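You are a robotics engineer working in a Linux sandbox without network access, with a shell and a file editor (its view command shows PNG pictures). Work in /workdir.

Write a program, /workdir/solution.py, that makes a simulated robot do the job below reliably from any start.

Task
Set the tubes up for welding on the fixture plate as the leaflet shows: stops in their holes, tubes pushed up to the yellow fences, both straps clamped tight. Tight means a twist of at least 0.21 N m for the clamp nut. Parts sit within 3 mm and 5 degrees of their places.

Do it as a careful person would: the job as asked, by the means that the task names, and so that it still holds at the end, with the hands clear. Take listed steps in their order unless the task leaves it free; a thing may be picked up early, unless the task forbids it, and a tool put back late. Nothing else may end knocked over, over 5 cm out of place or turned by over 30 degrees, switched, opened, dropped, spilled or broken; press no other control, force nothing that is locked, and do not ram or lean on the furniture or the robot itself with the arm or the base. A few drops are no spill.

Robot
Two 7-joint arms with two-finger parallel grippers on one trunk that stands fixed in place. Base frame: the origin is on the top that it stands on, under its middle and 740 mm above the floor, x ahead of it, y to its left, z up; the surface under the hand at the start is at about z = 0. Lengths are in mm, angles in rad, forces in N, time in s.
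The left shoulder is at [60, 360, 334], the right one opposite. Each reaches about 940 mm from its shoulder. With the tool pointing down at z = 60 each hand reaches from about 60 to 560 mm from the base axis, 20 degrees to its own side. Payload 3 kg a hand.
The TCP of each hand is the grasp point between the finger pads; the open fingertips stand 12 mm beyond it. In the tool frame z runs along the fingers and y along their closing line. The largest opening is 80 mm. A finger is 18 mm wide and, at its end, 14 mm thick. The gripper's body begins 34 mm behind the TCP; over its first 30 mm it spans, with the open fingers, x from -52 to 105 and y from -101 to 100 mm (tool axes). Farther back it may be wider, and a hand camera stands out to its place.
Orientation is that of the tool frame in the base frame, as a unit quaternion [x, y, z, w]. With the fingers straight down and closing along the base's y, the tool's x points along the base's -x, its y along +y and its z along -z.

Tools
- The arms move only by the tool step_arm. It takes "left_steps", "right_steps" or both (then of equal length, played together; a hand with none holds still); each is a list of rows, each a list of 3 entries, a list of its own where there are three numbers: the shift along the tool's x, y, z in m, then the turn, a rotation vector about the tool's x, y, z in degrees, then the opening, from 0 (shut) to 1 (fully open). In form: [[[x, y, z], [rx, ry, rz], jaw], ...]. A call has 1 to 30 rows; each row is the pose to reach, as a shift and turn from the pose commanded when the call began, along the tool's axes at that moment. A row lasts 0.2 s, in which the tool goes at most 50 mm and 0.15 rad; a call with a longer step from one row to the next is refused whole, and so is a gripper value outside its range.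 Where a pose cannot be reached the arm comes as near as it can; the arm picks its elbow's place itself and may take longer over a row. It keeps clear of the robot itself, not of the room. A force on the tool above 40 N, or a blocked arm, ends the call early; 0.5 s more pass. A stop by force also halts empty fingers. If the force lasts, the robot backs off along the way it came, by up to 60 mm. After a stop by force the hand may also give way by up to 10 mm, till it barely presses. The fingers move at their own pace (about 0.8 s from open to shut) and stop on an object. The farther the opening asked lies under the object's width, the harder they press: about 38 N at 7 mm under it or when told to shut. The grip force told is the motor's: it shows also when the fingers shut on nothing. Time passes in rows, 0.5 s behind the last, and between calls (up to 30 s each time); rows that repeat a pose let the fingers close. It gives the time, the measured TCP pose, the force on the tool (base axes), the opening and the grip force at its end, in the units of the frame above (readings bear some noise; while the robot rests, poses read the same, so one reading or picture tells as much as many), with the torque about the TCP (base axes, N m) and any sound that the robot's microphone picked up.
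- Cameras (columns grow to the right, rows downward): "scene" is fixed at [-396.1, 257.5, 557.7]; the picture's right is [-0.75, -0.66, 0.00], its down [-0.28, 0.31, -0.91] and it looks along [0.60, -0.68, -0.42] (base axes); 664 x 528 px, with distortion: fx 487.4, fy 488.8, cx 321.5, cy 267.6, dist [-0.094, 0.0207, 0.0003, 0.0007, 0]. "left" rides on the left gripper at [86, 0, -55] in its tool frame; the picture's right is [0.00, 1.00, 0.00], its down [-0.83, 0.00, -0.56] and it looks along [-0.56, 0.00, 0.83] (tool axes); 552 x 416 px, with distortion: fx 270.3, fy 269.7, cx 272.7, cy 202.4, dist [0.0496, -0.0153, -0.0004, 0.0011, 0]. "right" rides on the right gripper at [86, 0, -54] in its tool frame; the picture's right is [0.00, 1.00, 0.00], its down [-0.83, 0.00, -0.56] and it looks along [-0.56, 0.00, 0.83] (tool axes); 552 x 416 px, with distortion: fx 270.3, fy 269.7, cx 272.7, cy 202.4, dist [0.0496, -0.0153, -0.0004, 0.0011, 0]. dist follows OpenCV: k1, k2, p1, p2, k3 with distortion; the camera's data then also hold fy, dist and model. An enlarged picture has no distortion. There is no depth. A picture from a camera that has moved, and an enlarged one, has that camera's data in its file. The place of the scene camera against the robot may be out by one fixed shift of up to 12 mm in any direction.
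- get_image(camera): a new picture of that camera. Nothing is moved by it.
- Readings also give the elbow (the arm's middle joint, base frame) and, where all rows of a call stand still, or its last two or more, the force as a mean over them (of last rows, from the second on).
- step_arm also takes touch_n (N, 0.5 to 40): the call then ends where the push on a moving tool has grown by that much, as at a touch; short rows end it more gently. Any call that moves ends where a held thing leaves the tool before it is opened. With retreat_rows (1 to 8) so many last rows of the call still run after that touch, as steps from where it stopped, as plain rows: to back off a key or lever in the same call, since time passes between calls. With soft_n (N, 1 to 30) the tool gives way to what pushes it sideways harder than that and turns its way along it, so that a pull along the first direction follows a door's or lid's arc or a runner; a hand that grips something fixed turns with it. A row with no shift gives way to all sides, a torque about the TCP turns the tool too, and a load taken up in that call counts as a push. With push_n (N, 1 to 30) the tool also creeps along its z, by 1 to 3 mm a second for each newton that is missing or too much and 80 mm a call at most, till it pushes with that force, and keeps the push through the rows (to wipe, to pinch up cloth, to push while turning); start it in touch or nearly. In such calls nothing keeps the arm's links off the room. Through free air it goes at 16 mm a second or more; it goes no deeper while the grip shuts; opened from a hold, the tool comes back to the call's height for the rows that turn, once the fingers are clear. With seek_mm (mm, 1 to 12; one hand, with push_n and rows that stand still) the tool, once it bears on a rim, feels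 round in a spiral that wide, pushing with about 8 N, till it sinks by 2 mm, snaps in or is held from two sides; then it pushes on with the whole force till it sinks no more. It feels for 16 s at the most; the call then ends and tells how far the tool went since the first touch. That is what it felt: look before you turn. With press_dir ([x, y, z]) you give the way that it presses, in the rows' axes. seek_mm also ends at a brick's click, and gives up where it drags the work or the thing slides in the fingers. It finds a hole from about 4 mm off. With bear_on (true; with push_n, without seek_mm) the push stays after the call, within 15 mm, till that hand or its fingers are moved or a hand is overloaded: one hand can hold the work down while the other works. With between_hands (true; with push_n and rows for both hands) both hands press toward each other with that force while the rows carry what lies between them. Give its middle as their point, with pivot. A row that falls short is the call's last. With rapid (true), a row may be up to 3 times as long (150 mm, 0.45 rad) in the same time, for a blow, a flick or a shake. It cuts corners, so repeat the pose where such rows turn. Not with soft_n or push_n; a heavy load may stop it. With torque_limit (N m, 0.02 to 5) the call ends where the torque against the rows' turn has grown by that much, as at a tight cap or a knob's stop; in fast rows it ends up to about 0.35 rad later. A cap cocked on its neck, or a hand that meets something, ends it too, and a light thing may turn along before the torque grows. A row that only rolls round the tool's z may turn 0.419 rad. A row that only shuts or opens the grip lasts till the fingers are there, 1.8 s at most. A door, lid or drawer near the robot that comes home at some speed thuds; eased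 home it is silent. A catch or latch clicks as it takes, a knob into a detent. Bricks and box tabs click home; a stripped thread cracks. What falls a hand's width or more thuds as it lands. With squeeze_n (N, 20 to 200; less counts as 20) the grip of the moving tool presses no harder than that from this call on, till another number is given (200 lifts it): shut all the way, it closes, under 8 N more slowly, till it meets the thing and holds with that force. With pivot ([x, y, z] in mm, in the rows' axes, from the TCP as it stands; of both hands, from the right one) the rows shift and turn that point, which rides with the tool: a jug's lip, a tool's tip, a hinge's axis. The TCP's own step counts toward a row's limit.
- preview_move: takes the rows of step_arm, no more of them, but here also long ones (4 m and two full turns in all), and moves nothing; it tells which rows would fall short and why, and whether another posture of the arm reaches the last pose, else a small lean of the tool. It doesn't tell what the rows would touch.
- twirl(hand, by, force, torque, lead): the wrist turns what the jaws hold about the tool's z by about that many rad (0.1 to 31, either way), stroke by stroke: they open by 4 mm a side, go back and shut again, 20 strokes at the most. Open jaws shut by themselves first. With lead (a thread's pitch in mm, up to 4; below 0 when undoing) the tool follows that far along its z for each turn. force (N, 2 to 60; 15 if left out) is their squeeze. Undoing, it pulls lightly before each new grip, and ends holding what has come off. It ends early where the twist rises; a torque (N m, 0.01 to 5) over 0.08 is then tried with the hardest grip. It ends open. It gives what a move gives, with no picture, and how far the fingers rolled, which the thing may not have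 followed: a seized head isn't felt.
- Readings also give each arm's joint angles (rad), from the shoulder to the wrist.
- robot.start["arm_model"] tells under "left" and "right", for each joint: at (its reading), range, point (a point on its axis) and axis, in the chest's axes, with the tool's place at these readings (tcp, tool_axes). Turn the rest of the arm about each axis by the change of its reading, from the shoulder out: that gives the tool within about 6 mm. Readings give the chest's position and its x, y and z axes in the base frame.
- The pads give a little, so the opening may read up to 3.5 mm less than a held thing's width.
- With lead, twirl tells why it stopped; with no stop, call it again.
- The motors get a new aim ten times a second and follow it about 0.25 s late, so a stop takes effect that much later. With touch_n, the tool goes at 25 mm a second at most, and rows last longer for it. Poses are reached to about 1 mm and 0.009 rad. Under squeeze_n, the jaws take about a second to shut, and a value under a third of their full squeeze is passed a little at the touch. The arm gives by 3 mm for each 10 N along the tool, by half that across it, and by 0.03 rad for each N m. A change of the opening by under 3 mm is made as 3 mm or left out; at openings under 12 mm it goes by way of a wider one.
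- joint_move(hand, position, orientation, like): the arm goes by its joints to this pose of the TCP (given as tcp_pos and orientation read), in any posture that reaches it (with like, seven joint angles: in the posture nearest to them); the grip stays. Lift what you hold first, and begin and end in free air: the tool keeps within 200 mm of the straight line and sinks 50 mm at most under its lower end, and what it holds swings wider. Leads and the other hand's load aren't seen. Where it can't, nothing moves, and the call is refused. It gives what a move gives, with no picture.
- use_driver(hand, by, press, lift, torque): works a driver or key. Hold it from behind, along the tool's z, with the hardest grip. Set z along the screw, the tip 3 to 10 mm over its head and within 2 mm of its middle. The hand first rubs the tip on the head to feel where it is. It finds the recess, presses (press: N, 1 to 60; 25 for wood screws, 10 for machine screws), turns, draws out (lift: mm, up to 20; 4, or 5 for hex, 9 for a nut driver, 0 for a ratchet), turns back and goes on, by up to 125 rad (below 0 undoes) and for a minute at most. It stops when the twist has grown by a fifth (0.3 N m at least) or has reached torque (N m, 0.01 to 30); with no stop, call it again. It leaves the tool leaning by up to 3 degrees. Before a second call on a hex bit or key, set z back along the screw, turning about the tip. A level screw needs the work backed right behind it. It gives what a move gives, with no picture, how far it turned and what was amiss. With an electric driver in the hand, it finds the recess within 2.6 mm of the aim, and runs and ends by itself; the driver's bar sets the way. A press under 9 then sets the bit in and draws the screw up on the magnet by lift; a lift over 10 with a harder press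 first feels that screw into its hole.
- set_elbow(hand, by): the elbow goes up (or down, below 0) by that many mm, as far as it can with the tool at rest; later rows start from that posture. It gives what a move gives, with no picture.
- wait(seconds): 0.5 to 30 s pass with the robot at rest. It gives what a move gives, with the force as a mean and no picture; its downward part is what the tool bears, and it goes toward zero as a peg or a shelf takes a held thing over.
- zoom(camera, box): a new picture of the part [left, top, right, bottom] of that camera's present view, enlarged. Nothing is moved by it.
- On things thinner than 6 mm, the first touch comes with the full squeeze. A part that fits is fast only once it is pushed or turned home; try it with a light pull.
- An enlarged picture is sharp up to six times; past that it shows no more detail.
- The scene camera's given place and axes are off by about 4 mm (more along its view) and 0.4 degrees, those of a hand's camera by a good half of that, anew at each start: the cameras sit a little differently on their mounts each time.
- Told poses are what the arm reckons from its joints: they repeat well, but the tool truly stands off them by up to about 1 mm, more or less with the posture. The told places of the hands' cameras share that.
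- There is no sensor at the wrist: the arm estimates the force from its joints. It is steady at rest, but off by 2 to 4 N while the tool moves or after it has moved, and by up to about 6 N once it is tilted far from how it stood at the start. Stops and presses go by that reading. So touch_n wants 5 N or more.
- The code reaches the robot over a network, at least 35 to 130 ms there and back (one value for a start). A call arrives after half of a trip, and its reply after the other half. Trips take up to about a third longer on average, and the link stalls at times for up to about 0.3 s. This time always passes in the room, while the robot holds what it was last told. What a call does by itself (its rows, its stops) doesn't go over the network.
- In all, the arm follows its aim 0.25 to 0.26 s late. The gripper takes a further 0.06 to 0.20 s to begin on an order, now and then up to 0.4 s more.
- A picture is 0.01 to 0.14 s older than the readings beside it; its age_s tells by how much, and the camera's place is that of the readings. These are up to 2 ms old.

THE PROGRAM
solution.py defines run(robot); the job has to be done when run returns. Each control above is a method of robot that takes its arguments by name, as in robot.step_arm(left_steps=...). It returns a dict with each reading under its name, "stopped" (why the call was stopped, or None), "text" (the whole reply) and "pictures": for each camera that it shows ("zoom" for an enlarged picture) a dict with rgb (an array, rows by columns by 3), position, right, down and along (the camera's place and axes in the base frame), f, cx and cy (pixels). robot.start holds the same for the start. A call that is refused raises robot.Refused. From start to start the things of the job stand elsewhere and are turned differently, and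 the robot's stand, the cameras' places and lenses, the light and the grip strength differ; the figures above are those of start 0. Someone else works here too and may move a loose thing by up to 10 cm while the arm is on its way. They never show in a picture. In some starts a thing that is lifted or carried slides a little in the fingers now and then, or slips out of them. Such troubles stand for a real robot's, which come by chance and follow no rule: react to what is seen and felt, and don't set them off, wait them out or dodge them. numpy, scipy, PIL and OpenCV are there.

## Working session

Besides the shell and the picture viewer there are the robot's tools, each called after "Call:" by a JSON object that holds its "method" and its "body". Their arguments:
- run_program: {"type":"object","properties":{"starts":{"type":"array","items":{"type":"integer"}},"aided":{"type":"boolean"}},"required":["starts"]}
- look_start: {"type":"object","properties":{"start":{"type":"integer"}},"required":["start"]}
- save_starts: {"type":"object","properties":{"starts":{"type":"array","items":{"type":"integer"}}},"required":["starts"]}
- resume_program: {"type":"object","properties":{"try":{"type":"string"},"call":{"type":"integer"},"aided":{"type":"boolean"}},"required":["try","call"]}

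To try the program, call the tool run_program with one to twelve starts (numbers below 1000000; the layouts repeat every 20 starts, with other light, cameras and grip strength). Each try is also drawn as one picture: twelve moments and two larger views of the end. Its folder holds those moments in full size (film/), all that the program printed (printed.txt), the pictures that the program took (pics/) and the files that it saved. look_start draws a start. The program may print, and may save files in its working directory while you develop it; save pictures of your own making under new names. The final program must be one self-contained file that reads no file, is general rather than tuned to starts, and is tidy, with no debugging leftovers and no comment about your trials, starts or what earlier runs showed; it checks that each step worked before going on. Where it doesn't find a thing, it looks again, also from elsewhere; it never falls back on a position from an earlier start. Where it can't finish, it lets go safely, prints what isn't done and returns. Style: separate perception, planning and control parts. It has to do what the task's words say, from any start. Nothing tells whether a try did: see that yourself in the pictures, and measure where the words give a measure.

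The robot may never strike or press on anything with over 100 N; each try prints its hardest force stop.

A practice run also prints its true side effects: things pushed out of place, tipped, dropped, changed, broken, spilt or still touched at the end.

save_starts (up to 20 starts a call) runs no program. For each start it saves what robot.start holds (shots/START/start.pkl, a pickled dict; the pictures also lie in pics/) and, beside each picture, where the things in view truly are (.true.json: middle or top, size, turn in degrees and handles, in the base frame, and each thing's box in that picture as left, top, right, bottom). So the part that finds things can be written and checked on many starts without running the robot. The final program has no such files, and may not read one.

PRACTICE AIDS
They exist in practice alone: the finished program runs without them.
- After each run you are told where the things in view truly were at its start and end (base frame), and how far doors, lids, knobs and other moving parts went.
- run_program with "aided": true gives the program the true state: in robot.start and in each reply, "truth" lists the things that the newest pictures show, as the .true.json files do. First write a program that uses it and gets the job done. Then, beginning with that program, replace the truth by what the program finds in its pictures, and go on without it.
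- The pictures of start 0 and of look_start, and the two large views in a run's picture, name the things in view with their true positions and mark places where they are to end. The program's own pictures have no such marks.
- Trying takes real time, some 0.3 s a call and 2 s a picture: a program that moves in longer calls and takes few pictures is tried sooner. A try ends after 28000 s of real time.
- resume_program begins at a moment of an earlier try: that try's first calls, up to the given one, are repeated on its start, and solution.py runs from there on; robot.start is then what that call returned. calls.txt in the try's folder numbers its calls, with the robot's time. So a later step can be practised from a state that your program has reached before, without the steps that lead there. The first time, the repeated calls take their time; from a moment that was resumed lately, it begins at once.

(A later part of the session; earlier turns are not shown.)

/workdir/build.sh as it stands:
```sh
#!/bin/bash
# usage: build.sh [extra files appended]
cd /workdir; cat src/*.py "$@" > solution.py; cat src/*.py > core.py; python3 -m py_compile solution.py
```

```bash
cd /workdir && cat src/80_job.py
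```

```text
# ======================================================================================
# The job: the leaflet's steps
# ======================================================================================

ATTEMPTS = 7             # at one step
SETBACKS = 40            # in all
SEATED = 2.0             # how far above its place a part may come to a stand
OVERSHOOT = 1.2          # of a push against a fence
SLACK = 1.9              # of the near tube, while the short ones go in
THREAD_LEAD = 1.25
THREAD_RUN = 7.7         # that a nut goes down from where it meets the thread
NUT_OPENING = 40.0
CLAMP_TWIST = 0.42       # N m
SLIPPING_TWIST = 0.28    # N m, asked for where the pads slip before that

# How far above its place a part is when it may first touch, and when it may be let go.
LOWERING = {STOP: (15, SEATED), LONG_TUBE: (9, 8), SHORT_TUBE: (28, 16), STRAP: (26, 5), NUT: (7, SEATED)}

STEPS = ([("put_in", STOP, seat) for seat in STOP_SEATS]
         + [("put_in", LONG_TUBE, FAR_TUBE_SEAT), ("push_home", LONG_TUBE, FAR_TUBE_SEAT),
            ("put_in", LONG_TUBE, NEAR_TUBE_SEAT), ("push_back", LONG_TUBE, NEAR_TUBE_SEAT)]
         + [("put_in", SHORT_TUBE, seat) for seat in SHORT_TUBE_SEATS]
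         + [("look_over", LONG_TUBE, NEAR_TUBE_SEAT),
            ("push_home", SHORT_TUBE, SHORT_TUBE_SEATS[0]), ("push_home", LONG_TUBE, NEAR_TUBE_SEAT),
            ("check", LONG_TUBE, NEAR_TUBE_SEAT)]
         + [("put_in", STRAP, seat) for seat in STRAP_SEATS] + [("check", STRAP, STRAP_SEATS[-1])]
         + [(action, NUT, seat) for seat in NUT_SEATS for action in ("put_in", "tighten")]
         + [("check", NUT, NUT_SEATS[-1])])


def drop_points(seat):
    """Where a part may be let go for a seat, as shifts along the plate's axes with costs."""
    if seat is FAR_TUBE_SEAT:
        return [((-21, -9, 0), 0.0)]
    if seat is NEAR_TUBE_SEAT:
        return [((x, -y, 0), y / 50) for x in (20, 28) for y in (9, 50, 80, 110)]
    if seat is SHORT_TUBE_SEATS[0]:
        return [((-1.1, -0.8, z), z / 2) for z in (5.5, 9.5)]
    if seat in SHORT_TUBE_SEATS:
        return [((-1.1, 0, 0), 0.0)]
    if seat in NUT_SEATS:
        return [((0, 0, THREAD_RUN), 0.0)]
    return [((0, 0, 0), 0.0)]


class Job:
    def __init__(self, robot):
        self.robot = robot
        self.hand = Hand(robot)
        self.scene = Scene()
        self.planner = Planner(self.scene)
        self.lookout = Lookout(self.hand, self.planner)

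    # ---- moving one part ----

    def go_to(self, station):
        try:
            self.hand.travel(station, self.scene.solids())
        except Misfit:
            self.planner.failed.append(station.tool)
            raise

    def check_way(self, way, station, part=None):
        """Makes sure that a way which has been shifted is still free and in reach."""
        room = hand_clearance(between(way, 7), station.opening, self.scene.solids(part)).min()
        if room < 0.3:
            raise Misfit("there is less room for the hand than it seemed")
        if not self.hand.reaches(*way):
            self.planner.failed.append(way[-1])
            raise Misfit("the arm cannot follow the way")

    def hover_over(self, part, station):
        """Goes to a station and looks again; returns its way, fitted to the part."""
        self.go_to(station)
        planned = part.pose
        try:
            self.lookout.remeasure(part)
        except Trouble:
            self.planner.failed.append(station.tool)
            raise
        motion = part.pose @ planned.inverse()
        if part.kind.is_round and part.is_upright and planned.R[2, 2] > 0.9:
            motion = Pose(part.pose.p - planned.p)
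        if np.trace(motion.R) < 2.9:
            raise Misfit(f"{part} lies otherwise than it seemed")
        way = station.moved(motion)
        self.check_way(way, station, part)
        return way

    def pick(self, transfer):
        part = transfer.part
        way = self.hover_over(part, transfer.pick)
        if self.hand.descend(way) > SEATED:
            self.planner.failed.append(way[-1])
            raise Trouble(f"the fingers met something beside {part}")
        off = self.hand.pose.twist_to(way[-1]) * (1, 0, 1, 0, 1, 0)
        self.hand.grasp(part.kind, Pose().nudged(off) @ transfer.grip.tool.inverse())
        self.scene.parts.remove(part)
        self.hand.withdraw()

    def carry(self, targets, station=None, exactly=True):
        """Brings the held part over one of the targets; returns the way down and the station."""
        hand, scene = self.hand, self.scene
        for _ in range(3):
            station = station or self.planner.placing(hand.held, hand.held.pose.inverse(), targets)
            if station is None:
                break
            try:
                self.go_to(station)
                shift = plate_shift(self.lookout.measure_held(exactly), scene)
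                way = station.moved(station.label.shifted(shift)
                                    @ hand.held.pose.inverse() @ station.tool.inverse())
                self.check_way(way, station)
                return way, station
            except Misfit:
                station = None
        return None

    def lower(self, way):
        """Sets the held part down, and tells whether it is deep enough to be let go.

        A part with a pin or a bore feels for its place where it meets a rim. A tube that is
        forced would wedge.
        """
        hand, kind = self.hand, self.hand.held.kind
        pause, allowed = LOWERING[kind]
        gap = hand.descend(way, pause, insist=kind is not SHORT_TUBE)
        if gap > allowed and kind.colour != "steel":
            hand.bear_down(12, seek_mm=4)
            hand.check_hold()
            gap = hand.pose.p[2] - way[-1].p[2]
        return gap <= allowed

    def let_go(self, station, rest):
        """Opens the fingers; the part drops to the level of the given pose."""
        kind, pose = self.hand.held.kind, self.hand.release(station.opening)
        level = Rotation.align_vectors([rest.R[:, 2]], [pose.R[:, 2]])[0].as_matrix()
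        self.scene.parts.append(Part(kind, Pose((*pose.p[:2], rest.p[2]), level @ pose.R)))
        return self.scene.parts[-1]

    def set_aside(self, station=None):
        """Lays the held part on the bare bench."""
        carried = station and self.carry([], station, exactly=False)
        carried = carried or first(self.carry(places, exactly=False)
                                   for places in self.planner.resting_places(self.hand.held))
        if not carried:
            raise Trouble(f"the {self.hand.held.kind.name} cannot be set down in this grip")
        way, station = carried
        self.hand.descend(way)
        self.let_go(station, station.label)
        self.hand.withdraw()

    def drag(self, stroke):
        hand, part = self.hand, stroke.part
        way = self.hover_over(part, stroke.station)
        hand.descend(way[:3])
        hand.bear_down(16)
        hand.bear_down(16, way[3])
        hand.way_out = way[4:]
        hand.withdraw()
        part.pose = part.pose.shifted(way[3].p - way[2].p)
        self.lookout.remeasure(part)

    def shove(self, stroke, beyond=OVERSHOOT):
        hand, way = self.hand, stroke.station.way
        self.go_to(stroke.station)
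        self.check_way(way, stroke.station, stroke.part)
        if hand.descend(way[:3]) > SEATED:
            raise Trouble(f"the fingers met something beside {stroke.part}")
        heading = unit(way[3].p - way[2].p)
        hand.way_out = way[4:]
        hand.move(way[3].shifted(beyond * heading), step=4, rest=1, touch_n=FIRM_TOUCH)
        hand.move(hand.commanded.shifted(-3 * heading), step=3)
        hand.withdraw()
        stroke.part.pose = stroke.target

    def run_errand(self, errand):
        if isinstance(errand, Transfer):
            self.pick(errand)
            self.set_aside(errand.place)
        elif errand.is_drag:
            self.drag(errand)
        else:
            self.shove(errand)

    def fetch(self, kind, targets):
        """Picks a part up in a grip that suits the targets, after making room if need be."""
        for _ in range(8):
            parts = self.scene.loose(kind)
            parts = list(filter(self.scene.is_on_plate, parts)) or parts
            if not parts:
                raise Trouble(f"no loose {kind.name} is to be seen")
            transfer = self.planner.transfer(parts, targets)
            if transfer:
                self.pick(transfer)
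                return transfer.place
            errand = first(map(self.planner.freeing, parts))
            if errand is None:
                break
            self.run_errand(errand)
        raise Trouble(f"no {kind.name} can be gripped")

    # ---- the steps ----

    def put_in(self, kind, seat):
        """Brings a part to its seat, or next to it if it is to be pushed or screwed home."""
        plate = self.scene.plate
        self.make_way(kind, seat)
        targets = [(plate @ seat.shifted(shift), cost) for shift, cost in drop_points(seat)]
        station = self.fetch(kind, targets)
        for along in (0, -0.8, 0.8, 0) if kind is SHORT_TUBE else (0,):
            carried = self.carry(targets, station)
            if not carried:
                raise Trouble(f"the {kind.name} cannot be put in with this grip")
            way, station = carried
            if self.lower([pose.shifted(along * plate.R[:, 0]) for pose in way]):
                break
        else:
            raise Trouble(f"the {kind.name} does not go down into its place")
        rest = plate @ seat
        if kind is NUT:
            rest = rest.shifted((THREAD_RUN - self.start_thread()) * UP)
        part = self.let_go(station, rest)
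        part.seat = seat
        if kind.is_round:
            part.pose = rest

    def make_way(self, kind, seat):
        """Takes stray parts off the plate, and the near tube off a stop's hole."""
        scene = self.scene
        for part in filter(scene.is_on_plate, scene.loose()):
            errand = part.kind is not kind and self.planner.freeing(part, 0)
            if errand:
                self.run_errand(errand)
        if seat in STOP_SEATS[:2] and scene.seated(NEAR_TUBE_SEAT):
            self.push_home(LONG_TUBE, NEAR_TUBE_SEAT)

    def push_home(self, kind, seat, only_along=False):
        """Pushes a tube up to the left fence and across to its place, till it is seen there."""
        part, place = self.scene.seated(seat), self.scene.plate @ seat
        for tolerance in (1.0, 1.2, 1.7, 2.0, 2.3, 2.3):
            self.lookout.inspect(part)
            along, across, _ = part.pose.R.T @ (place.p - part.pose.p)
            askew = abs(np.sin(part.pose.yaw - place.yaw)) * kind.half[0]
            if kind is LONG_TUBE and abs(along) > tolerance + 0.3:
                stroke = self.planner.shoving(part, 0, along)
            elif abs(across) + askew / 2 > tolerance and not only_along:
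                stroke = self.planner.shoving(part, 1, across)
            else:
                return
            if stroke:
                self.shove(stroke)
        raise Trouble(f"{part} does not go home")

    def push_back(self, kind, seat):
        """Brings the near tube close to its stops, so that the short ones fit in.

        A push against the stops would lift them. So the first stroke stays short, and the
        next ones make up for what is seen to be missing.
        """
        if all(map(self.scene.seated, SHORT_TUBE_SEATS)):
            return
        self.push_home(kind, seat, only_along=True)
        tube, plate, beyond = self.scene.seated(seat), self.scene.plate, None
        for _ in range(6):
            missing = plate.inverse()(tube.pose.p)[0] - seat.p[0] + SLACK
            if missing < 0.4:
                return self.look_over()
            beyond = -OVERSHOOT if beyond is None else min(beyond + max(missing, 0.7), OVERSHOOT)
            stroke = self.planner.shoving(tube, 1, -missing * np.sign(tube.pose.R[:, 1] @ plate.R[:, 0]))
            if stroke:
                self.shove(stroke, beyond)
            self.lookout.inspect(tube)
        raise Trouble(f"{tube} does not go back to its stops")

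    def start_thread(self):
        """Turns the held nut back on the stud's tip, then on; tells how far it has gone down."""
        hand = self.hand
        centre = hand.commanded.p - UP
        back, on = roll_range(hand.joints, NUT_OPENING + 8, self.scene.furniture)
        back = hand.roll(centre, np.clip(on - 3.0, back, 0), 0.15)
        turned = hand.roll(centre, min(on - back, 3.0), 0.12, THREAD_LEAD, torque_limit=CLAMP_TWIST)
        hand.check_hold()
        return turned * THREAD_LEAD / (2 * np.pi)

    def tighten(self, kind, seat):
        """Runs a nut down stroke by stroke, till it has thrice withstood the twist on the strap."""
        hand, nut, home = self.hand, self.scene.seated(seat), self.scene.plate @ seat
        station = self.planner.turning(nut)
        if station is None:
            raise Trouble(f"there is no room to turn {nut}")
        way = self.hover_over(nut, station)
        if hand.descend(way) > SEATED:
            raise Trouble(f"the fingers met something beside {nut}")
        grip_height = hand.commanded.p - nut.pose.p
        left, stalls = nut.pose.p[2] - home.p[2], 0
        while stalls < 3 or left > 1.5:
            if left < -3 or stalls > 4:
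                raise Trouble(f"{nut} does not get tight on its strap")
            centre = nut.pose.p + grip_height
            back, on = roll_range(hand.joints, station.opening, self.scene.furniture)
            back = hand.roll(centre, np.clip(on - 3.3, back, 0), 0.35)
            hand.grasp(NUT, hand.pose.inverse() @ nut.pose)
            turned = hand.roll(centre, min(on - back, 3.3), 0.12, THREAD_LEAD,
                               torque_limit=CLAMP_TWIST if left > -0.5 else SLIPPING_TWIST)
            has_stalled = "torque" in (hand.reply["stopped"] or "")
            stalls = (stalls if turned < 1.0 else 0) + 1 if has_stalled else 0
            hand.release(NUT_OPENING)
            left -= max(turned, 0.1) * THREAD_LEAD / (2 * np.pi)
            nut.pose.p[2] = home.p[2] + max(left, 0)

    def look_over(self, *_):
        self.lookout.check_fixture()

    def check(self, *_):
        """Measures all parts on the fixture, and opens the steps again for those that are off."""
        scene = self.scene
        self.look_over()
        for part in scene.parts:
            if part.seat is not None and not part.kind.is_round:
                along, across, turn = scene.off_seat(part, part.seat)
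                if np.hypot(along, across) > 2.6 or turn > np.radians(4):
                    can_be_lifted = part.kind is STRAP and not any(map(scene.seated, NUT_SEATS))
                    (scene.unseat if can_be_lifted else scene.reopen)(part)
                    raise Misfit(f"{part} is {np.hypot(along, across):.1f} mm and "
                                 f"{np.degrees(turn):.1f} degrees off")

    def open_steps(self):
        return [(action, kind, seat) for action, kind, seat in STEPS
                if not self.scene.seated(seat)
                or action not in {"put_in", *self.scene.seated(seat).done}]

    def free_hand(self):
        self.hand.withdraw()
        if self.hand.held:
            self.set_aside()

    def recover(self, attempt):
        """After trouble: empties the hand and looks round."""
        for _ in range(3):
            try:
                self.free_hand()
                return self.lookout.survey(attempt)
            except Trouble as trouble:
                print(f"Once more: {trouble}.")
        raise Trouble("the hand cannot get free")

    def work(self):
        """Takes the first open step, till none is left."""
        rest_left_arm(self.robot)
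        self.lookout.first_survey()
        setbacks = []
        while self.open_steps():
            action, kind, seat = step = self.open_steps()[0]
            if setbacks.count(step) >= ATTEMPTS or len(setbacks) >= SETBACKS:
                raise Trouble(f"the attempts with the {kind.name} have run out")
            try:
                getattr(self, action)(kind, seat)
                self.hand.withdraw()
                self.scene.seated(seat).done.add(action)
            except Misfit as misfit:
                print(f"Planning anew: {misfit}.")
                setbacks.append(step)
                if self.hand.held:
                    self.recover(len(setbacks))
            except Trouble as trouble:
                print(f"Looking again: {trouble}.")
                setbacks.append(step)
                self.recover(len(setbacks))

    def run(self):
        try:
            self.work()
            print("The tubes are set up and both straps are clamped.")
        except Trouble as trouble:
            print(f"The job is not finished: {trouble}.")
            print("Not done: " + ", ".join(f"{action.replace('_', ' ')} ({kind.name})"
                                           for action, kind, _ in self.open_steps()) + ".")
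            try:
                self.free_hand()
            except Trouble as further:
                print(f"The hand stays as it is: {further}.")


def run(robot):
    Job(robot).run()
```

```bash
cd /workdir && cat src/60_control.py src/62_hand.py src/70_lookout.py exp/debug.py
```

```text
# ======================================================================================
# Control
# ======================================================================================

ROW_TURN = 0.13
MAX_ROWS = 30
TOUCH, FIRM_TOUCH = 8.0, 13.0


class Arm:
    """One arm: keeps its latest readings and turns wanted poses into calls."""

    def __init__(self, robot, side):
        self.robot, self.side = robot, side
        self.read(robot.start)
        self.commanded = self.pose
        self.jaw = min(self.opening / FULL_OPENING, 1.0)

    def read(self, reply):
        name = self.side + "_"
        self.reply = reply
        self.pose = Pose(reply[name + "tcp_pos"],
                         Rotation.from_quat(reply[name + "orientation"]).as_matrix())
        self.joints = np.array(reply[name + "joint angles"], float)
        self.opening = float(reply[name + "gripper_width"])
        self.force = np.array(reply.get(name + "mean force", reply[name + "contact_force"]), float)
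        self.torque = np.array(reply[name + "torque"], float)

    def rows(self, targets, step):
        """Rows that lead from the commanded pose through the targets in straight lines."""
        rows, last = [], self.commanded
        for target in targets:
            twist = last.twist_to(target)
            count = int(max(np.linalg.norm(twist[:3]) / step,
                            np.linalg.norm(twist[3:]) / ROW_TURN)) + 1
            rows += [last.nudged(twist * (k + 1) / count) for k in range(count)]
            last = target
        return rows

    def encode(self, poses):
        twists = [self.commanded.twist_to(pose) for pose in poses]
        return {self.side + "_steps": [[(t[:3] / 1000).tolist(), np.degrees(t[3:]).tolist(),
                                        self.jaw] for t in twists]}

    def play(self, poses, **options):
        """Runs the rows; False if they were stopped or fell short."""
        for begin in range(0, len(poses), MAX_ROWS):
            part = poses[begin:begin + MAX_ROWS]
            self.read(self.robot.step_arm(**self.encode(part), **options))
            if self.reply["stopped"] or "out of reach" in self.reply["text"]:
                self.commanded = self.pose
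                return False
            self.commanded = self.pose if "push_n" in options else part[-1]
        return True

    def move(self, *targets, step=20.0, rest=0, **options):
        """Moves in straight lines, by at most step mm a row, and rests for some rows."""
        rows = self.rows(targets, step)
        return self.play(rows + rows[-1:] * rest, **options)

    def reaches(self, *targets):
        """Asks the controller whether it could move through the targets."""
        rows = self.rows(targets, 12.0)
        rows = [rows[int(k)] for k in np.linspace(0, len(rows) - 1, min(len(rows), MAX_ROWS))]
        return "fall short" not in self.robot.preview_move(**self.encode(rows))["text"]

    def set_opening(self, opening, **options):
        self.jaw = float(np.clip(opening / FULL_OPENING, 0, 1))
        self.play([self.commanded] * 2, **options)

    def swing_to(self, joints, halvings=4):
        """Goes to a posture by its joints, in shorter legs if a long one is refused.

        False if it is refused even so, or stopped.
        """
        tool = Postures(joints).tool()
        try:
            self.read(self.robot.joint_move(
                hand=self.side, position=tool.p.tolist(),
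                orientation=Rotation.from_matrix(tool.R).as_quat().tolist(), like=joints.tolist()))
        except self.robot.Refused:
            return halvings > 0 and all(self.swing_to(posture, halvings - 1)
                                        for posture in ((self.joints + joints) / 2, joints))
        self.commanded = self.pose if self.reply["stopped"] else tool
        return not self.reply["stopped"]


class Hand(Arm):
    """The working arm, which moves among things, grips them and carries a camera."""

    def __init__(self, robot):
        super().__init__(robot, "right")
        self.mount = np.zeros(6)     # how the camera truly sits, against how it is told to
        self.wood = None
        self.held = None             # a part, with its pose in the tool's frame
        self.way_out = []            # poses that lead back into free air

    def view_of(self, picture):
        if self.wood is None:
            self.wood = wood_chroma(picture)
        return View(picture, self.pose, self.opening, self.wood, self.mount)

    def look(self):
        return self.view_of(self.robot.get_image(camera=self.side)["pictures"][self.side])

    @property
    def load(self):
        return self.held.balls if self.held else NO_LOAD

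    def check_hold(self):
        if self.held and self.opening < self.held.kind.width - 6:
            kind, self.held = self.held.kind, None
            raise Trouble(f"the {kind.name} is not in the fingers")

    def travel(self, station, solids):
        """Goes through free air to the first pose of a station."""
        self.withdraw()
        if not self.held and abs(self.opening - station.opening) > 1.0:
            self.set_opening(station.opening)
        costs = station.costs + 0.5 * joint_distance(station.postures, self.joints)
        for _ in range(3):
            goal = station.postures[costs.argmin()]
            path = PathFinder(solids, self.opening, self.load, self.joints, goal).find()
            arrived = path and all(self.swing_to(joints) for joints in path)
            self.check_hold()
            if arrived:
                return
            if self.reply["stopped"]:
                raise Trouble(f"the arm was stopped on its way: {self.reply['stopped']}")
            costs = costs + 3.0 * (joint_distance(station.postures, goal) < 0.5)
        raise Misfit("there is no free path for the arm")

    def sink(self, *targets, step, insist):
        """Goes down through the targets till it touches; if it insists, it tries once more."""
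        return self.move(*targets, step=step, rest=1, touch_n=TOUCH) or insist and self.move(
            *(pose for pose in targets[:-1] if pose.p[2] < self.pose.p[2] - 1), targets[-1],
            step=min(step, 3), rest=1, touch_n=FIRM_TOUCH)

    def descend(self, way, pause=4.0, insist=True):
        """Follows a way down, and tells by how much it ended above the last pose.

        Shortly before the end it pauses, and corrects for how far it is off there.
        """
        self.way_out = way[-2::-1]
        if self.sink(*way[:-1], way[-1].shifted(pause * UP), step=5, insist=True):
            wanted = way[-1] @ self.pose.inverse() @ self.commanded
            self.sink(wanted.shifted(pause * UP), wanted, step=2.5, insist=insist)
        self.check_hold()
        return self.pose.p[2] - way[-1].p[2]

    def withdraw(self, legs=None):
        """Goes back into free air the way it came, or the first legs of it."""
        way, self.way_out = self.way_out[:legs], []
        if way:
            sideways = (self.commanded.p - way[0].p) * (1, 1, 0)
            above = Pose(way[0].p + sideways, self.commanded.R)
            if not self.move(above, *way[1:], step=12):
                self.check_hold()
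                self.move(above, *way[1:], step=6)
            self.check_hold()

    def grasp(self, kind, pose):
        self.set_opening(0.0)
        self.held = Part(kind, pose)
        self.check_hold()

    def release(self, opening):
        """Lets go, and tells where the part was."""
        pose, self.held = self.pose @ self.held.pose, None
        self.set_opening(opening)
        return pose

    def bear_down(self, force, *targets, **options):
        """Presses straight down with a force, standing still or moving through the targets."""
        rows = self.rows(targets, 4.0) if targets else [self.commanded] * 3
        for begin in range(0, len(rows), MAX_ROWS):
            down = (self.commanded.R.T @ -UP).tolist()
            level = (self.commanded.p[2] - rows[begin].p[2]) * UP
            if not self.play([row.shifted(level) for row in rows[begin:begin + MAX_ROWS]],
                             push_n=force, press_dir=down, **options):
                return False
        return True

    def roll(self, centre, angle, pace, lead=0.0, **options):
        """Turns about the upright through a point, clockwise from above, by pace rad a row.

        It goes down by the lead for each full turn, and tells how far it has turned.
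        """
        if abs(angle) < 0.05:
            return 0.0
        start = Pose(centre, tool_axes(self.commanded.yaw + np.pi))
        turns, before = np.linspace(0, angle, int(abs(angle) / pace) + 2)[1:], self.pose.yaw
        rows = [start @ Pose(turn * lead / (2 * np.pi) * UP, rot_z(turn)) for turn in turns]
        self.play(rows + rows[-1:], **options)
        return wrap(before - self.pose.yaw - angle / 2) + angle / 2


def rest_left_arm(robot):
    arm = Arm(robot, "left")
    raised = arm.pose.shifted((LEFT_HAND_REST[2] - arm.pose.p[2]) * UP)
    if not arm.move(raised, Pose(LEFT_HAND_REST, arm.pose.R), step=45):
        raise Trouble("the left arm did not get out of the way")


# ======================================================================================
# The job: looking round
# ======================================================================================

ANYTHING_ON_THE_BENCH = block((-2000, 2000), (-2000, 2000), (0, TALLEST))
ANY_LOW_THING = block((-2000, 2000), (-2000, 2000), (0, 70))
SURVEY_SHIFTS = ((0, 0), (-50, 45), (25, 85), (-85, 0))
CALIBRATION_VIEWS = ((0, 30, 200), (-90, 30, 250), (180, 20, 230), (90, 0, 190), (0, 0, 190),
                     (-90, 0, 190))      # yaw and pitch in degrees, distance


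class Lookout:
    """Takes the hand camera round and keeps the scene up to date."""

    def __init__(self, hand, planner):
        self.hand, self.planner, self.scene = hand, planner, planner.scene

    def view(self, point, distance, yaws, pitches, solids):
        """A list of one view of the point, or of none if the camera cannot get there."""
        station = self.planner.viewing(np.array(point, float), distance, yaws, pitches, solids)
        if station is None:
            return []
        try:
            self.hand.travel(station, solids)
        except Misfit:
            return []
        return [self.hand.look()]

    def high_view(self, x, y, yaw, height=450):
        scene = self.scene
        solids = (scene.solids() + [ANY_LOW_THING] if scene.parts
                  else wall_solids(scene.bench) + [ANYTHING_ON_THE_BENCH])
        return self.view((x, y, 0), height, (yaw, yaw + 45, yaw - 45), (34, 22, 10), solids)

    def find_fixture(self):
        """Until the walls are seen, only the room that the arm takes up counts as free."""
        arm = Postures(self.hand.joints)
        x, y, _, radius = np.hstack([arm.link_balls(), arm.on_tool(COARSE_HAND_BALLS)])[0].T
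        self.scene.bench = np.array([(0, max(*(x + radius), 650)), (min(*(y - radius), -600), 0)])
        views = []
        for x, y in ((280, -400), (280, -250), (330, -470), (280, -50)):
            views += self.high_view(x, y, 0, 480)
            self.scene.plate = find_plate(views[-1:])
            if self.scene.plate:
                return views[-1:]
        raise Trouble("the fixture plate is not to be seen")

    def sweep(self, views, exploring=False, shift=(0, 0)):
        """Adds views from above that cover the job's share of the bench."""
        x, y, _ = self.scene.plate((-85, -110, 0))
        for stand in range(len(views), 6):
            if exploring:
                self.scene.bench = find_bench(views)
            (_, back), (right, _) = self.scene.bench
            stands = [(x, y, 0), (x, right + 190, 0), (x + 240, y, 180),
                      (back - 190, right + 170, 180), (back - 190, y + 400, 180),
                      (x - 40, y + 400, 0)]
            views += self.high_view(*(stands[stand] + np.r_[shift, 0]))
        return views

    def first_survey(self):
        """Finds the fixed things, calibrates the camera on the plate, then finds the parts."""
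        scene = self.scene
        views = self.sweep(self.find_fixture(), exploring=True)
        self.find_furniture(views)
        close = [view for yaw, pitch, distance in CALIBRATION_VIEWS for view in self.view(
            scene.plate((-30, -125, 0)), distance, yaw + np.array([0, 30, -30]),
            (pitch, pitch + 15), scene.furniture + [ANY_LOW_THING])]
        self.hand.mount, scene.plate = calibrate(views + close, scene.plate)
        self.find_furniture(views)
        self.take_stock(views)
        if not scene.is_complete:
            self.survey(1)

    def find_furniture(self, views):
        scene = self.scene
        scene.bench = find_bench(views)
        scene.furniture = fixture_solids(scene.plate) + wall_solids(scene.bench)
        scene.furniture += filter(None, [find_block(views, scene.plate)])
        scene.furniture += find_leaflets(views, scene.bench, scene.furniture + ROBOT_BASES)

    def take_stock(self, views):
        scene = self.scene
        scene.parts = [p for p in scene.parts if p.seat is not None] + find_parts(views, scene)
        for tube, seat in itertools.product(scene.loose(LONG_TUBE), SEATS[LONG_TUBE]):
            if not scene.seated(seat) and np.less(scene.off_seat(tube, seat), (60, 25, 0.15)).all():
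                tube.seat = seat
        scene.clutter = []
        scene.clutter = find_clutter(views, scene.bench, scene.solids()[1:] + ROBOT_BASES)
        scene.bare = find_bare_bench(views, scene)

    def survey(self, attempt=0):
        """Finds the parts anew, from further places as long as one is missing."""
        views = []
        for k in range(attempt, attempt + 2):
            views += self.sweep([], shift=SURVEY_SHIFTS[k % len(SURVEY_SHIFTS)])
            self.review_seats(views)
            self.take_stock(views)
            if self.scene.is_complete:
                return

    def review_seats(self, views):
        """Finds out which seats are taken; False if a part has left its seat."""
        scene, all_there = self.scene, True
        for kind, seat in ((kind, seat) for kind in KINDS for seat in SEATS[kind]):
            part = scene.seated(seat)
            fit = settle(part or Part(kind, scene.plate @ seat, seat), views, scene.solids(part), 5.0)
            if fit.seen < 0.35:
                continue
            if part and fit.match < (0.3 if kind is NUT else 0.55):
                scene.unseat(part)
                all_there = False
            elif part and not kind.is_round:
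                part.pose = fit.part.pose
            elif not part and kind is not NUT and fit.match > 0.78 and np.less(
                    scene.off_seat(fit.part, seat), (5, 5, 0.1)).all():
                scene.parts.append(fit.part)
        return all_there

    def check_fixture(self):
        """Looks the fixture over from close by, for parts that are not down in their seats."""
        scene = self.scene
        views = [view for y, yaw in ((-20, 0), (-110, 180), (-200, 0))
                 for view in self.view(scene.plate((-50, y, 25)), 230, yaw + np.array([0, 30, -30, 180]),
                                       (26, 14, 34), scene.solids())]
        for view in views:
            view.camera = view.camera.shifted(-plate_shift(view, scene))
        for part in scene.parts:
            fit = part.seat and part.kind is not NUT and len(views) > 1 and unseated(part, views, scene)
            if fit:
                part.pose = fit.part.pose
                scene.unseat(part)
                raise Misfit(f"{part} is not down in its place")
        if not self.review_seats(views):
            raise Trouble("a part has left its place")

    def remeasure(self, part):
        """Corrects the poses of a part under the hand and of its neighbours."""
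        views = [self.hand.look()]
        for other in sorted(self.scene.loose(), key=lambda p: p is part):
            if other is not part and clearance(part.balls[None], other.solids)[0] < 50:
                fit = fit_part(other, views, self.scene.solids(other), ON_A_LEVEL, 4.0)
                if fit.match > 0.8 and fit.seen > 0.6:
                    other.pose = fit.part.pose
        fit = settle(part, views, self.scene.solids(part))
        if fit.match < (0.25 if part.seat else 0.45 if part.kind is STOP else 0.6) or fit.seen < 0.15:
            raise Trouble(f"{part} is no longer there")
        part.pose = fit.part.pose

    def measure_held(self, exactly):
        """Corrects the held part's pose in the hand, and returns the view."""
        hand = self.hand
        part = Part(hand.held.kind, hand.pose @ hand.held.pose)
        views = [hand.look()]
        fit = fit_held(part, views)
        if fit.match > (0.4 if part.kind is STOP else 0.5):
            hand.held.pose = hand.pose.inverse() @ fit.part.pose
        elif exactly:
            raise Trouble(f"the {part.kind.name} sits askew in the fingers")
        return views[0]

    def inspect(self, part, reach=6.0):
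        """Measures a part on the fixture from above."""
        solids, along = self.scene.solids(), np.degrees(part.pose.yaw)
        views = self.view(part.pose.p, 130 + part.kind.size[0] / 2.5,
                          along + np.array([90, -90, 60, -60, 120, -120, 0, 180]), (26, 14, 34), solids)
        if not views:
            raise Trouble(f"{part} cannot be looked at")
        fit = fit_part(part, views, self.scene.solids(part), ON_A_LEVEL, reach)
        if fit.match < 0.6:
            raise Trouble(f"{part} is not to be seen where it was put")
        part.pose = fit.part.pose.shifted(-plate_shift(views[0], self.scene))


# ---- development only: logging to log.txt and saving of views ----
import pickle, time, builtins
np.set_printoptions(precision=2,suppress=True,linewidth=200)
_log=open('log.txt','w'); _J=[None]; _n=[0]
def log(*a):
    j=_J[0]; builtins.print('%4.0f'%(j.hand.reply.get('clock',0) if j else 0),*a,file=_log,flush=True)
def print(*a):
    log('PRINT',*a)
    if a[0][:1].isupper(): builtins.print(a[0][:130])
def _wrap(cls,name,before=None,after=None):
    f=getattr(cls,name) if cls else globals()[name]
    def g(*a,**k):
        if before: before(*a,**k)
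        t=time.time(); r=f(*a,**k)
        if after: after(r,time.time()-t,*a,**k)
        return r
    setattr(cls,name,g) if cls else globals().__setitem__(name,g)
def _why(a): return re.sub(r'stopped |\(right hand\)|; the commanded pose.*|the force on the tool ','',a.reply['stopped'] or '')[:170]+' '.join(re.findall(r'[^\n]*out of reach[^\n]*',a.reply['text']))[:150]
def _pitch(t): return round(float(np.degrees(np.arccos(-t.R[2,2].clip(-1,1))*np.sign(t.R[2,0]))))
def _tool(t): return '(%.0f,%.0f,%.1f y%d p%d)'%(*t.p,np.degrees(np.arctan2(-t.R[0,1],t.R[1,1])),_pitch(t))
def _keep(v,dt,h,p):
    _n[0]+=1; v.n=_n[0]; d=dict(p); d.update(tool_p=h.pose.p,tool_R=h.pose.R,q=h.joints,opening=h.opening,mount=h.mount,wood=h.wood)
    j=_J[0]; d['parts']=[(x.kind.name,x.pose.p,x.pose.R,x.seat is not None) for x in j.scene.parts]; d['plate']=j.scene.plate and (j.scene.plate.p,j.scene.plate.R)
    d['held']=h.held and (h.held.kind.name,h.held.pose.p,h.held.pose.R)
    pickle.dump(d,open('v%03d.pkl'%_n[0],'wb'))
_wrap(Job,'run',lambda j:_J.__setitem__(0,j)); _wrap(Hand,'view_of',after=_keep)
_wrap(Lookout,'take_stock',after=lambda r,dt,l,v:log('stock v%d'%_n[0],'%.0fs'%dt,[len(l.scene.loose(k)) for k in KINDS],'plate',l.scene.plate.p,'clutter',[c.pose.p.round().tolist() for c in l.scene.clutter if c.pose.p[1]<l.scene.plate.p[1]+330]))
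_SEATS=STOP_SEATS+[FAR_TUBE_SEAT,NEAR_TUBE_SEAT]+SHORT_TUBE_SEATS+STRAP_SEATS+NUT_SEATS
def _dump(j):
    sc=j.scene; P=lambda p:(p.p,p.R); S=lambda l:[(P(s.pose),s.half,s.rounding) for s in l]
    return dict(plate=P(sc.plate),furniture=S(sc.furniture),clutter=S(sc.clutter),bench=sc.bench,bare=sc.bare,mount=j.hand.mount,wood=j.hand.wood,clock=j.hand.reply.get('clock'),
        parts=[(KINDS.index(p.kind),P(p.pose),p.seat and [s is p.seat for s in _SEATS].index(True),p.done) for p in sc.parts])
def _load(j,d):
    sc=j.scene; S=lambda l:[Solid(Pose(*p),h,r) for p,h,r in l]
    sc.plate=Pose(*d['plate']); sc.furniture=S(d['furniture']); sc.clutter=S(d['clutter']); sc.bench=d['bench']; sc.bare=d['bare']; j.hand.mount=d['mount']; j.hand.wood=d['wood']
    sc.parts=[Part(KINDS[k],Pose(*p),None if s is None else _SEATS[s],*dn) for k,p,s,*dn in d['parts']]
_ck=[0]
def _checkpoint(j,k,s):
    _ck[0]+=1; log('== put_in',k.name,s.p,'ck%d'%_ck[0]); pickle.dump(_dump(j),open('ck%d.pkl'%_ck[0],'wb'))
_wrap(Job,'put_in',_checkpoint); _wrap(Job,'tighten',lambda j,k,s:log('== tighten'))
if 'CHECKPOINT' in globals():
    import base64
    Lookout.first_survey=lambda l:_load(_J[0],pickle.loads(base64.b64decode(CHECKPOINT)))
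    rest_left_arm=lambda robot:None
_wrap(Job,'pick',lambda j,t:log('pick',t.part,'cost %.1f %.1f %.1f'%(t.grip.cost,t.pick.cost,t.place.cost),_tool(t.pick.tool),'->',_tool(t.place.tool),'open',t.pick.opening,t.place.opening),lambda r,dt,j,t:log('  picked w',j.hand.opening,'F',j.hand.force))
_wrap(None,'settle',after=lambda r,dt,p,v,s,*a:len(v)<3 and log('  settle v%d'%v[0].n,p.kind.name,'m %.2f s %.2f'%(r.match,r.seen),'d',r.part.pose.p-p.pose.p,'at',r.part.pose.p,'e %.2f'%r.ends))
_wrap(None,'fit_held',after=lambda r,dt,p,v:log('  held v%d'%v[0].n,'m %.2f s %.2f'%(r.match,r.seen),'d',(r.part.pose.p-p.pose.p)@v[0].tool.R,'deg',np.degrees(Rotation.from_matrix(r.part.pose.R@p.pose.R.T).as_rotvec()@v[0].tool.R),'e %.2f'%r.ends))
_wrap(None,'plate_shift',after=lambda r,dt,v,s:log('  shift',r[:2]))
_wrap(Hand,'descend',after=lambda r,dt,h,w,*a,**k:log('  descend gap %.1f'%r,'off',(h.pose.p-w[-1].p)[:2],'cmd',h.commanded.p-w[-1].p,'deg %.2f'%np.degrees(np.linalg.norm(h.pose.twist_to(w[-1])[3:])),'F',h.force,_why(h)))
_wrap(Hand,'bear_down',after=lambda r,dt,h,*a,**k:log('  bear',r,k,h.pose.p,'F',h.force,_why(h)))
_wrap(Lookout,'inspect',after=lambda r,dt,l,p,*a:log('  inspect v%d'%_n[0],p.kind.name,l.scene.plate.inverse()(p.pose.p)-(p.seat.p if p.seat else 0),'deg %.2f'%np.degrees(wrap(p.pose.yaw-l.scene.plate.yaw,np.pi/2))))
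_wrap(Job,"shove",lambda j,s,*b:log("shove",b,s.part,s.target.p-s.part.pose.p,_tool(s.station.way[2]),'cost %.1f'%s.station.cost))
_wrap(Job,'drag',lambda j,s:log('drag',s.part,s.target.p-s.part.pose.p,_tool(s.station.way[2]),'cost %.1f'%s.station.cost))
_wrap(Arm,'play',after=lambda r,dt,a,p,**k:((not r and 'push_n' not in k and 'torque_limit' not in k) or k.get('touch_n',0)>10) and log('  play',r,a.pose.p,'want',p[-1].p,'F',a.force,_why(a)))
_wrap(Arm,'swing_to',after=lambda r,dt,a,q,*x:(not r or np.abs(a.joints-q).max()>0.2) and log('  swing',r,q,a.joints,a.reply['stopped']))
_wrap(Planner,'freeing',after=lambda r,dt,pl,p,*a:log('freeing',p,type(r).__name__,r and r.part,'%.0fs'%dt))
_wrap(Hand,'roll',after=lambda r,dt,h,c,a,*x,**k:'torque_limit' in k and (h.reply['stopped'] or abs(r-a)>0.1 or a<2) and log('  roll %.2f of %.2f'%(r,a),h.pose.p,'T',h.torque[2],k['torque_limit'],_why(h)[:50]))
_wrap(Job,'tighten',after=lambda r,dt,j,k,s:log('  tight',j.hand.pose.p,j.hand.joints))
_wrap(Lookout,'review_seats',after=lambda r,dt,l,v:log('  review v%d'%_n[0],r,' '.join('%s(%.1f,%.1f,%.1f)'%(p.kind.name[:2],*(l.scene.plate.inverse()(p.pose.p)-p.seat.p)[:2],np.degrees(l.scene.off_seat(p,p.seat)[2])) for p in l.scene.parts if p.seat and not p.kind.is_round)))
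```

```bash
cd /workdir && export OMP_NUM_THREADS=1 && ./build.sh exp/debug.py && cat tools/mock.py && cat tools/ck.py && cat tools/lg.sh
```

```text
# offline run of the job with perfect perception and ideal motion: mock.py [-v] [-m] layouts (layout:seed with -m moves parts at random)
import sys,pickle,time; sys.path.insert(0,'/workdir')
import core; from core import *
exec(open('/workdir/exp/truth.py').read())
np.set_printoptions(precision=1,suppress=True,linewidth=170)
V='-v' in sys.argv; PATHS='-p' in sys.argv
def _pitch(t): return round(float(np.degrees(np.arccos(-t.R[2,2].clip(-1,1))*np.sign(t.R[2,0]))))
def _tool(t): return '(%.0f,%.0f,%.0f y%d p%d)'%(*t.p,np.degrees(np.arctan2(-t.R[0,1],t.R[1,1])),_pitch(t))
class FakeHand(Hand):
    def __init__(s):
        s.joints=np.array([0,-0.3,0,2.2,0,1.2,0.]); s.pose=s.commanded=Postures(s.joints).tool(); s.opening=80.; s.held=None; s.way_out=[]; s.reply={'stopped':None}; s.left=0
    def goto(s,p):
        q=inverse_kinematics(p); q=q[posture_room(q,[])>-30] if len(q) else q
        if len(q): s.joints=q[joint_distance(q,s.joints).argmin()]
        s.pose=s.commanded=p
    def play(s,poses,**o):
        s.reply={'stopped':None}
        if 'torque_limit' in o:
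            s.left+=1
            if J.scene.seated(J.step[2]) and J.scene.seated(J.step[2]).pose.p[2]<63.2: s.reply={'stopped':'torque'}; return False
        for p in poses[::3]+poses[-1:]: s.goto(p)
        return True
    def reaches(s,*t): return True
    def set_opening(s,o,**k): s.opening=max(o,30.) if o==0 and J.step[0]!='push_home' and J.step[0]!='push_back' else o
    def swing_to(s,q): s.joints=q; s.pose=s.commanded=Postures(q).tool(); return True
    def travel(s,st,solids):
        if PATHS: return Hand.travel(s,st,solids)
        s.withdraw(); s.opening=s.opening if s.held else st.opening; s.swing_to(st.postures[(st.costs+0.5*joint_distance(st.postures,s.joints)).argmin()])
    def look(s): return None
class FakeLookout(Lookout):
    def first_survey(s): pass
    def survey(s,a=0): pass
    def remeasure(s,p): pass
    def measure_held(s,e): pass
    def check_fixture(s): pass
    def review_seats(s,v):
        if len(v)<3: J.notes.append('views%d'%len(v))
        return True
    def inspect(s,part):
        if not s.view(part.pose.p,130+part.kind.size[0]/2.5,np.degrees(part.pose.yaw)+np.array([90,-90,60,-60,120,-120,0,180]),(26,14,34),s.scene.solids()): raise Trouble('no view')
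core.plate_shift=lambda *a:np.zeros(3); core.rest_left_arm=lambda r:None
core.print=lambda *a:(J.notes.append(a[0][:90]) if not a[0].startswith(('The tubes are','Not done')) else None, V and print(*a))
class Mock(Job):
    def __init__(s,sc):
        s.robot=None; s.hand=FakeHand(); s.scene=sc; s.planner=Planner(sc); s.lookout=FakeLookout(s.hand,s.planner); s.notes=[]
    def open_steps(s):
        o=Job.open_steps(s); s.step=o and o[0]; return o
    def pick(s,t):
        if V: print('pick',t.part,'cost %.1f %.1f %.1f'%(t.grip.cost,t.pick.cost,t.place.cost),_tool(t.pick.tool),'->',_tool(t.place.tool),t.pick.opening,t.place.opening,'%.0fs'%(time.time()-t0),flush=True)
        elif t.cost>9 or not t.part.is_upright: s.notes.append('%s%s p%d>p%d c%.0f'%(t.part.kind.name[:2],'' if t.part.is_upright else 'L',_pitch(t.pick.tool),_pitch(t.place.tool),t.cost))
        Job.pick(s,t)
    def set_aside(s,st=None): s.notes.append('aside:'+s.hand.held.kind.name[:5]); Job.set_aside(s,st)
    def drag(s,k):
        s.notes.append('drag:%s %d'%(k.part.kind.name[:5],np.linalg.norm(k.target.p-k.part.pose.p))); Job.drag(s,k)
    def tighten(s,k,seat):
        s.hand.left=0; Job.tighten(s,k,seat)
        if s.hand.left>15: s.notes.append('strokes%d'%s.hand.left)
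    def recover(s,a):
        if len(s.notes)>4 and s.notes[-1]==s.notes[-2]: raise Trouble('stuck')
        Job.recover(s,a)
def scene_for(a):
    sc=true_scene(pickle.load(open(f'/workdir/data/{a.split(":")[0]}/things.pkl','rb'))); (n,b),(r,l)=sc.bench
    sc.bench=np.array([(0.,b-4),(r+4,l)])
    P=map_points(0)[::12,::12].reshape(-1,3); sc.bare=P[(P[:,0]>30)&(P[:,0]<b-34)&(P[:,1]>r+34)&(P[:,1]<sc.plate.p[1]+320)]
    if ':' in a:
        rng=np.random.default_rng(int(a.split(':')[1])*100+int(a.split(':')[0]))
        for p in [sc.loose(k)[rng.integers(k.count)] for k in (STOP,STOP,KINDS[rng.integers(1,5)],KINDS[rng.integers(1,5)])]:
            for _ in range(99):
                d=rot_z(rng.uniform(0,7))[:,0]*rng.uniform(30,100); q=Pose(p.pose.p+d,rot_z(rng.normal(0,.2))@p.pose.R)
                if p.kind is STOP and rng.random()<0.7: q=Pose((*q.p[:2],12),lying_axes(rng.uniform(0,7)))
                B=Part(p.kind,q).balls
                if clearance(B[None],sc.solids(p)[1:]+ROBOT_BASES)[0]>4 and B[:,0].min()>15: p.pose=q; break
    return sc
if __name__=='__main__':
  for a in [x for x in sys.argv[1:] if x[0]!='-']:
    t0=time.time(); J=Mock(scene_for(a)); J.run()
    print(a,'OK' if not J.open_steps() else 'FAIL','%.0fs'%(time.time()-t0),'; '.join(dict.fromkeys(J.notes)) if J.open_steps() else '; '.join(J.notes),flush=True)
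import sys,pickle,time,glob; sys.path.insert(0,'/workdir'); sys.path.insert(0,'/workdir/tools')
import core; from core import *
np.set_printoptions(precision=2,suppress=True,linewidth=170)
_SEATS=STOP_SEATS+[FAR_TUBE_SEAT,NEAR_TUBE_SEAT]+SHORT_TUBE_SEATS+STRAP_SEATS+NUT_SEATS
def ck(run,n):
    d=pickle.load(open(glob.glob(f'/workdir/runs/{run}*')[0]+f'/ck{n}.pkl','rb')); sc=Scene(); S=lambda l:[Solid(Pose(*p),h,r) for p,h,r in l]
    sc.plate=Pose(*d['plate']); sc.furniture=S(d['furniture']); sc.clutter=S(d['clutter']); sc.bench=d['bench']; sc.bare=d['bare']
    sc.parts=[Part(KINDS[k],Pose(*p),None if s is None else _SEATS[s],*dn) for k,p,s,*dn in d['parts']]
    return sc
def _pitch(t): return round(float(np.degrees(np.arccos(-t.R[2,2].clip(-1,1))*np.sign(t.R[2,0]))))
def tl(t): return '(%.0f,%.0f,%.0f y%d p%d)'%(*t.p,np.degrees(np.arctan2(-t.R[0,1],t.R[1,1])),_pitch(t))
def targets(sc,seat): return [(sc.plate@seat.shifted(s),c) for s,c in drop_points(seat)]
#!/bin/bash
# lg.sh RUN FROM TO : log lines between two times
awk -v a=${2:-0} -v b=${3:-99999} '$1>=a && $1<=b' /workdir/runs/$1*/log.txt | grep -v "  shift\|swing True" | cut -c1-${4:-170}
```

```bash
cd /workdir && cat src/40_arm_model.py
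```

```text
# ======================================================================================
# Planning: the right arm's kinematics and shape
# ======================================================================================

SHOULDER = np.array([60.0, -360.0, 334.0])
UPPER_ARM = np.array([82.5, 0.0, 316.0])
FOREARM = np.array([-82.5, 0.0, 384.0])
WRIST_TO_TCP = np.array([-88.0, 0.0, 207.0])
JOINT_LOW = np.array([-2.862, -1.727, -2.862, 0.105, -2.862, -0.575, -3.647])
JOINT_HIGH = np.array([2.862, 1.727, 2.862, 3.036, 2.862, 3.124, 2.076])
ROLL_SAMPLES = np.arange(JOINT_LOW[6] + 0.06, JOINT_HIGH[6] - 0.05, 0.1)
FULL_OPENING = 80.0
FINGER_REACH = 12.0      # of the fingertips beyond the TCP
FINGER_THICKNESS = 14.0
FINGER_HALF_WIDTH = 9.0
SELF_MARGIN = 22.0       # that the controller keeps between the arm's own links

CAMERA_PLACE = np.array([86.0, 0.0, -54.5])
CAMERA_ALONG = np.array([-0.56, 0.0, 0.83])
CAMERA_CUBE = Pose((92.0, 0.0, -64.0), rot_y(-0.593))(
    box_surface((-12, 12), (-13, 13), (-12, 12), 12))
PALM_POINTS = np.vstack([
    box_surface((-20, 20), (-102, 102), (-42, -34), 8),
    box_surface((-25, 25), (-102, 102), (-72, -56), 17),
    box_surface((-31, 31), (-104, 102), (-115, -90), 26),
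    box_surface((-52, -30), (-20, 20), (-85, -48), 11),
    box_surface((-38, 38), (-100, -45), (-150, -115), 38),
    CAMERA_CUBE, np.linspace((30, 0, -92), (80, 0, -68), 5)])
WRIST_BALLS = beads((0, 0, -150), (0, 0, -255), 46, 4)
FOREARM_BALLS = np.vstack([
    beads((0, 50, 0), (0, -5, 0), 50, 2), beads((0, 95, 0), (0, 85, -120), 42, 3),
    beads((0, 60, -170), (0, 0, -260), 50, 3)])
ELBOW_BALLS = beads((0, -60, 0), (0, 60, 0), 62, 3)
COARSE_HAND_BALLS = np.vstack([
    beads((0, -84, -54), (0, 84, -54), 25, 8), beads((0, -74, -95), (0, 74, -95), 35, 5),
    [(92, 0, -64, 20), (55, 0, -82, 12), (-41, 0, -66, 24), (0, -70, -132, 40)]])
ROBOT_FOOT = post(62, -352, 102, (-50, 160))
LEFT_HAND_REST = np.array([360.0, 430.0, 420.0])
ROBOT_SOLIDS = [ROBOT_FOOT, block((-130, 50), (-475, -245), (-50, 110)),
                post(0, 0, 50, (-50, 1500)), post(0, 0, 62, (-50, 80)),
                block((-135, 88), (-48, 48), (60, 120)),
                post(60, 360, 150, (-50, 900)), block((0, 480), (280, 600), (390, 1000))]


def finger_points(opening):
    """Points on both fingers; they flare out behind the pads."""
    inner = opening / 2
    finger = np.vstack([
        box_surface((-9, 9), (inner, inner + FINGER_THICKNESS), (-6, FINGER_REACH), 5),
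        box_surface((-10, 10), (inner + 14, inner + 20), (-14, -13), 7),
        box_surface((-11, 11), (inner + 15, inner + 26), (-32, -22), 8)])
    return np.vstack([finger, finger * (1, -1, 1)])


@lru_cache(64)
def hand_balls(opening, fine):
    """The hand's shape in the tool frame, closely or roughly."""
    if fine:
        return as_balls(np.vstack([finger_points(opening), PALM_POINTS]))
    y = opening / 2
    fingers = [(0, s * (y + dy), z, 13) for s in (1, -1) for dy, z in ((7, 2), (17, -22))]
    return np.vstack([fingers, COARSE_HAND_BALLS])


class Postures:
    """Forward kinematics of a stack of joint vectors."""

    def __init__(self, joints):
        q = self.q = np.atleast_2d(joints)
        self.R1 = rot_z(q[:, 0])
        self.R2 = self.R1 @ rot_y(q[:, 1])
        self.R3 = self.R2 @ rot_z(q[:, 2])
        r4 = self.R3 @ rot_y(q[:, 3])
        self.R5 = r4 @ rot_z(q[:, 4])
        r6 = self.R5 @ rot_y(q[:, 5])
        self.R = r6 @ rot_z(q[:, 6])
        self.elbow = SHOULDER + self.R3 @ UPPER_ARM
        self.wrist = self.elbow + r4 @ FOREARM
        self.p = self.wrist + r6 @ WRIST_TO_TCP

    def tool(self, index=0):
        return Pose(self.p[index], self.R[index])

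    def on_tool(self, balls):
        return carried(balls, self.p, self.R)

    def link_balls(self):
        return np.concatenate([self.on_tool(WRIST_BALLS),
                               carried(FOREARM_BALLS, self.wrist, self.R5),
                               carried(ELBOW_BALLS, self.elbow, self.R3)], 1)

    def joint_room(self):
        return np.minimum(self.q - JOINT_LOW, JOINT_HIGH - self.q).min(1)

    def self_room(self, balls):
        """How far the balls stay outside the controller's margin round the shoulder."""
        hub, n = 72 * self.R1[:, :, 1], len(self.q)
        neck = np.tile(SHOULDER - 134 * UP, (n, 1))
        upper = SHOULDER + 150 * self.R2[:, :, 2]
        links = [(neck - 100 * UP, neck), (neck, SHOULDER - hub), (SHOULDER - hub, SHOULDER + hub),
                 (SHOULDER + hub, upper), (upper, SHOULDER + 220 * self.R2[:, :, 2])]
        room = np.full(n, np.inf)
        for a, b in links:
            along, offset = (b - a)[:, None], balls[..., :3] - a[:, None]
            t = np.clip((offset * along).sum(-1) / (along * along).sum(-1), 0, 1)
            gap = np.linalg.norm(offset - t[..., None] * along, axis=-1) - balls[..., 3]
            room = np.minimum(room, gap.min(1))
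        return room - 58 - SELF_MARGIN


def carried(balls, positions, rotations):
    """Balls given in a moving frame, placed at each of a stack of poses."""
    out = np.empty((len(positions), len(balls), 4))
    out[..., :3] = balls[:, :3] @ rotations.transpose(0, 2, 1) + positions[:, None]
    out[..., 3] = balls[:, 3]
    return out


def inverse_kinematics(tool, rolls=ROLL_SAMPLES):
    """All joint vectors that reach a tool pose, for each given angle of the last joint."""
    r6 = tool.R @ rot_z(-rolls)
    wrist = tool.p - r6 @ WRIST_TO_TCP - SHOULDER
    upper, fore = np.linalg.norm(UPPER_ARM), np.linalg.norm(FOREARM)
    bend = ((wrist ** 2).sum(1) - upper ** 2 - fore ** 2) / (2 * upper * fore)
    straight = np.arctan2(UPPER_ARM[0], UPPER_ARM[2]) - np.arctan2(FOREARM[0], FOREARM[2])
    q4 = np.arccos(np.clip(bend, -1, 1)) + straight
    in_link4 = rot_y(-q4) @ UPPER_ARM + FOREARM
    in_link6 = np.einsum("nji,nj->ni", r6, wrist)
    lean = in_link4[:, 2] / np.hypot(in_link6[:, 0], in_link6[:, 2])
    possible = (np.abs(bend) < 1) & (np.abs(lean) < 1)
    found = []
    for fold in (1, -1):
        q6 = np.arctan2(-in_link6[:, 0], in_link6[:, 2]) + fold * np.arccos(np.clip(lean, -1, 1))
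        q6 = wrap(q6 - 1.3) + 1.3
        in_link5 = np.einsum("nij,nj->ni", rot_y(q6), in_link6) * np.sign(in_link4[:, :1])
        q5 = -np.arctan2(in_link5[:, 1], in_link5[:, 0])
        r3 = r6 @ rot_y(-q6) @ rot_z(-q5) @ rot_y(-q4)
        for s in (1, -1):
            q = np.c_[np.arctan2(s * r3[:, 1, 2], s * r3[:, 0, 2]),
                      s * np.arccos(np.clip(r3[:, 2, 2], -1, 1)),
                      np.arctan2(s * r3[:, 2, 1], -s * r3[:, 2, 0]), q4, q5, q6, rolls]
            found.append(q[possible & (q > JOINT_LOW).all(1) & (q < JOINT_HIGH).all(1)])
    return np.vstack(found)
```

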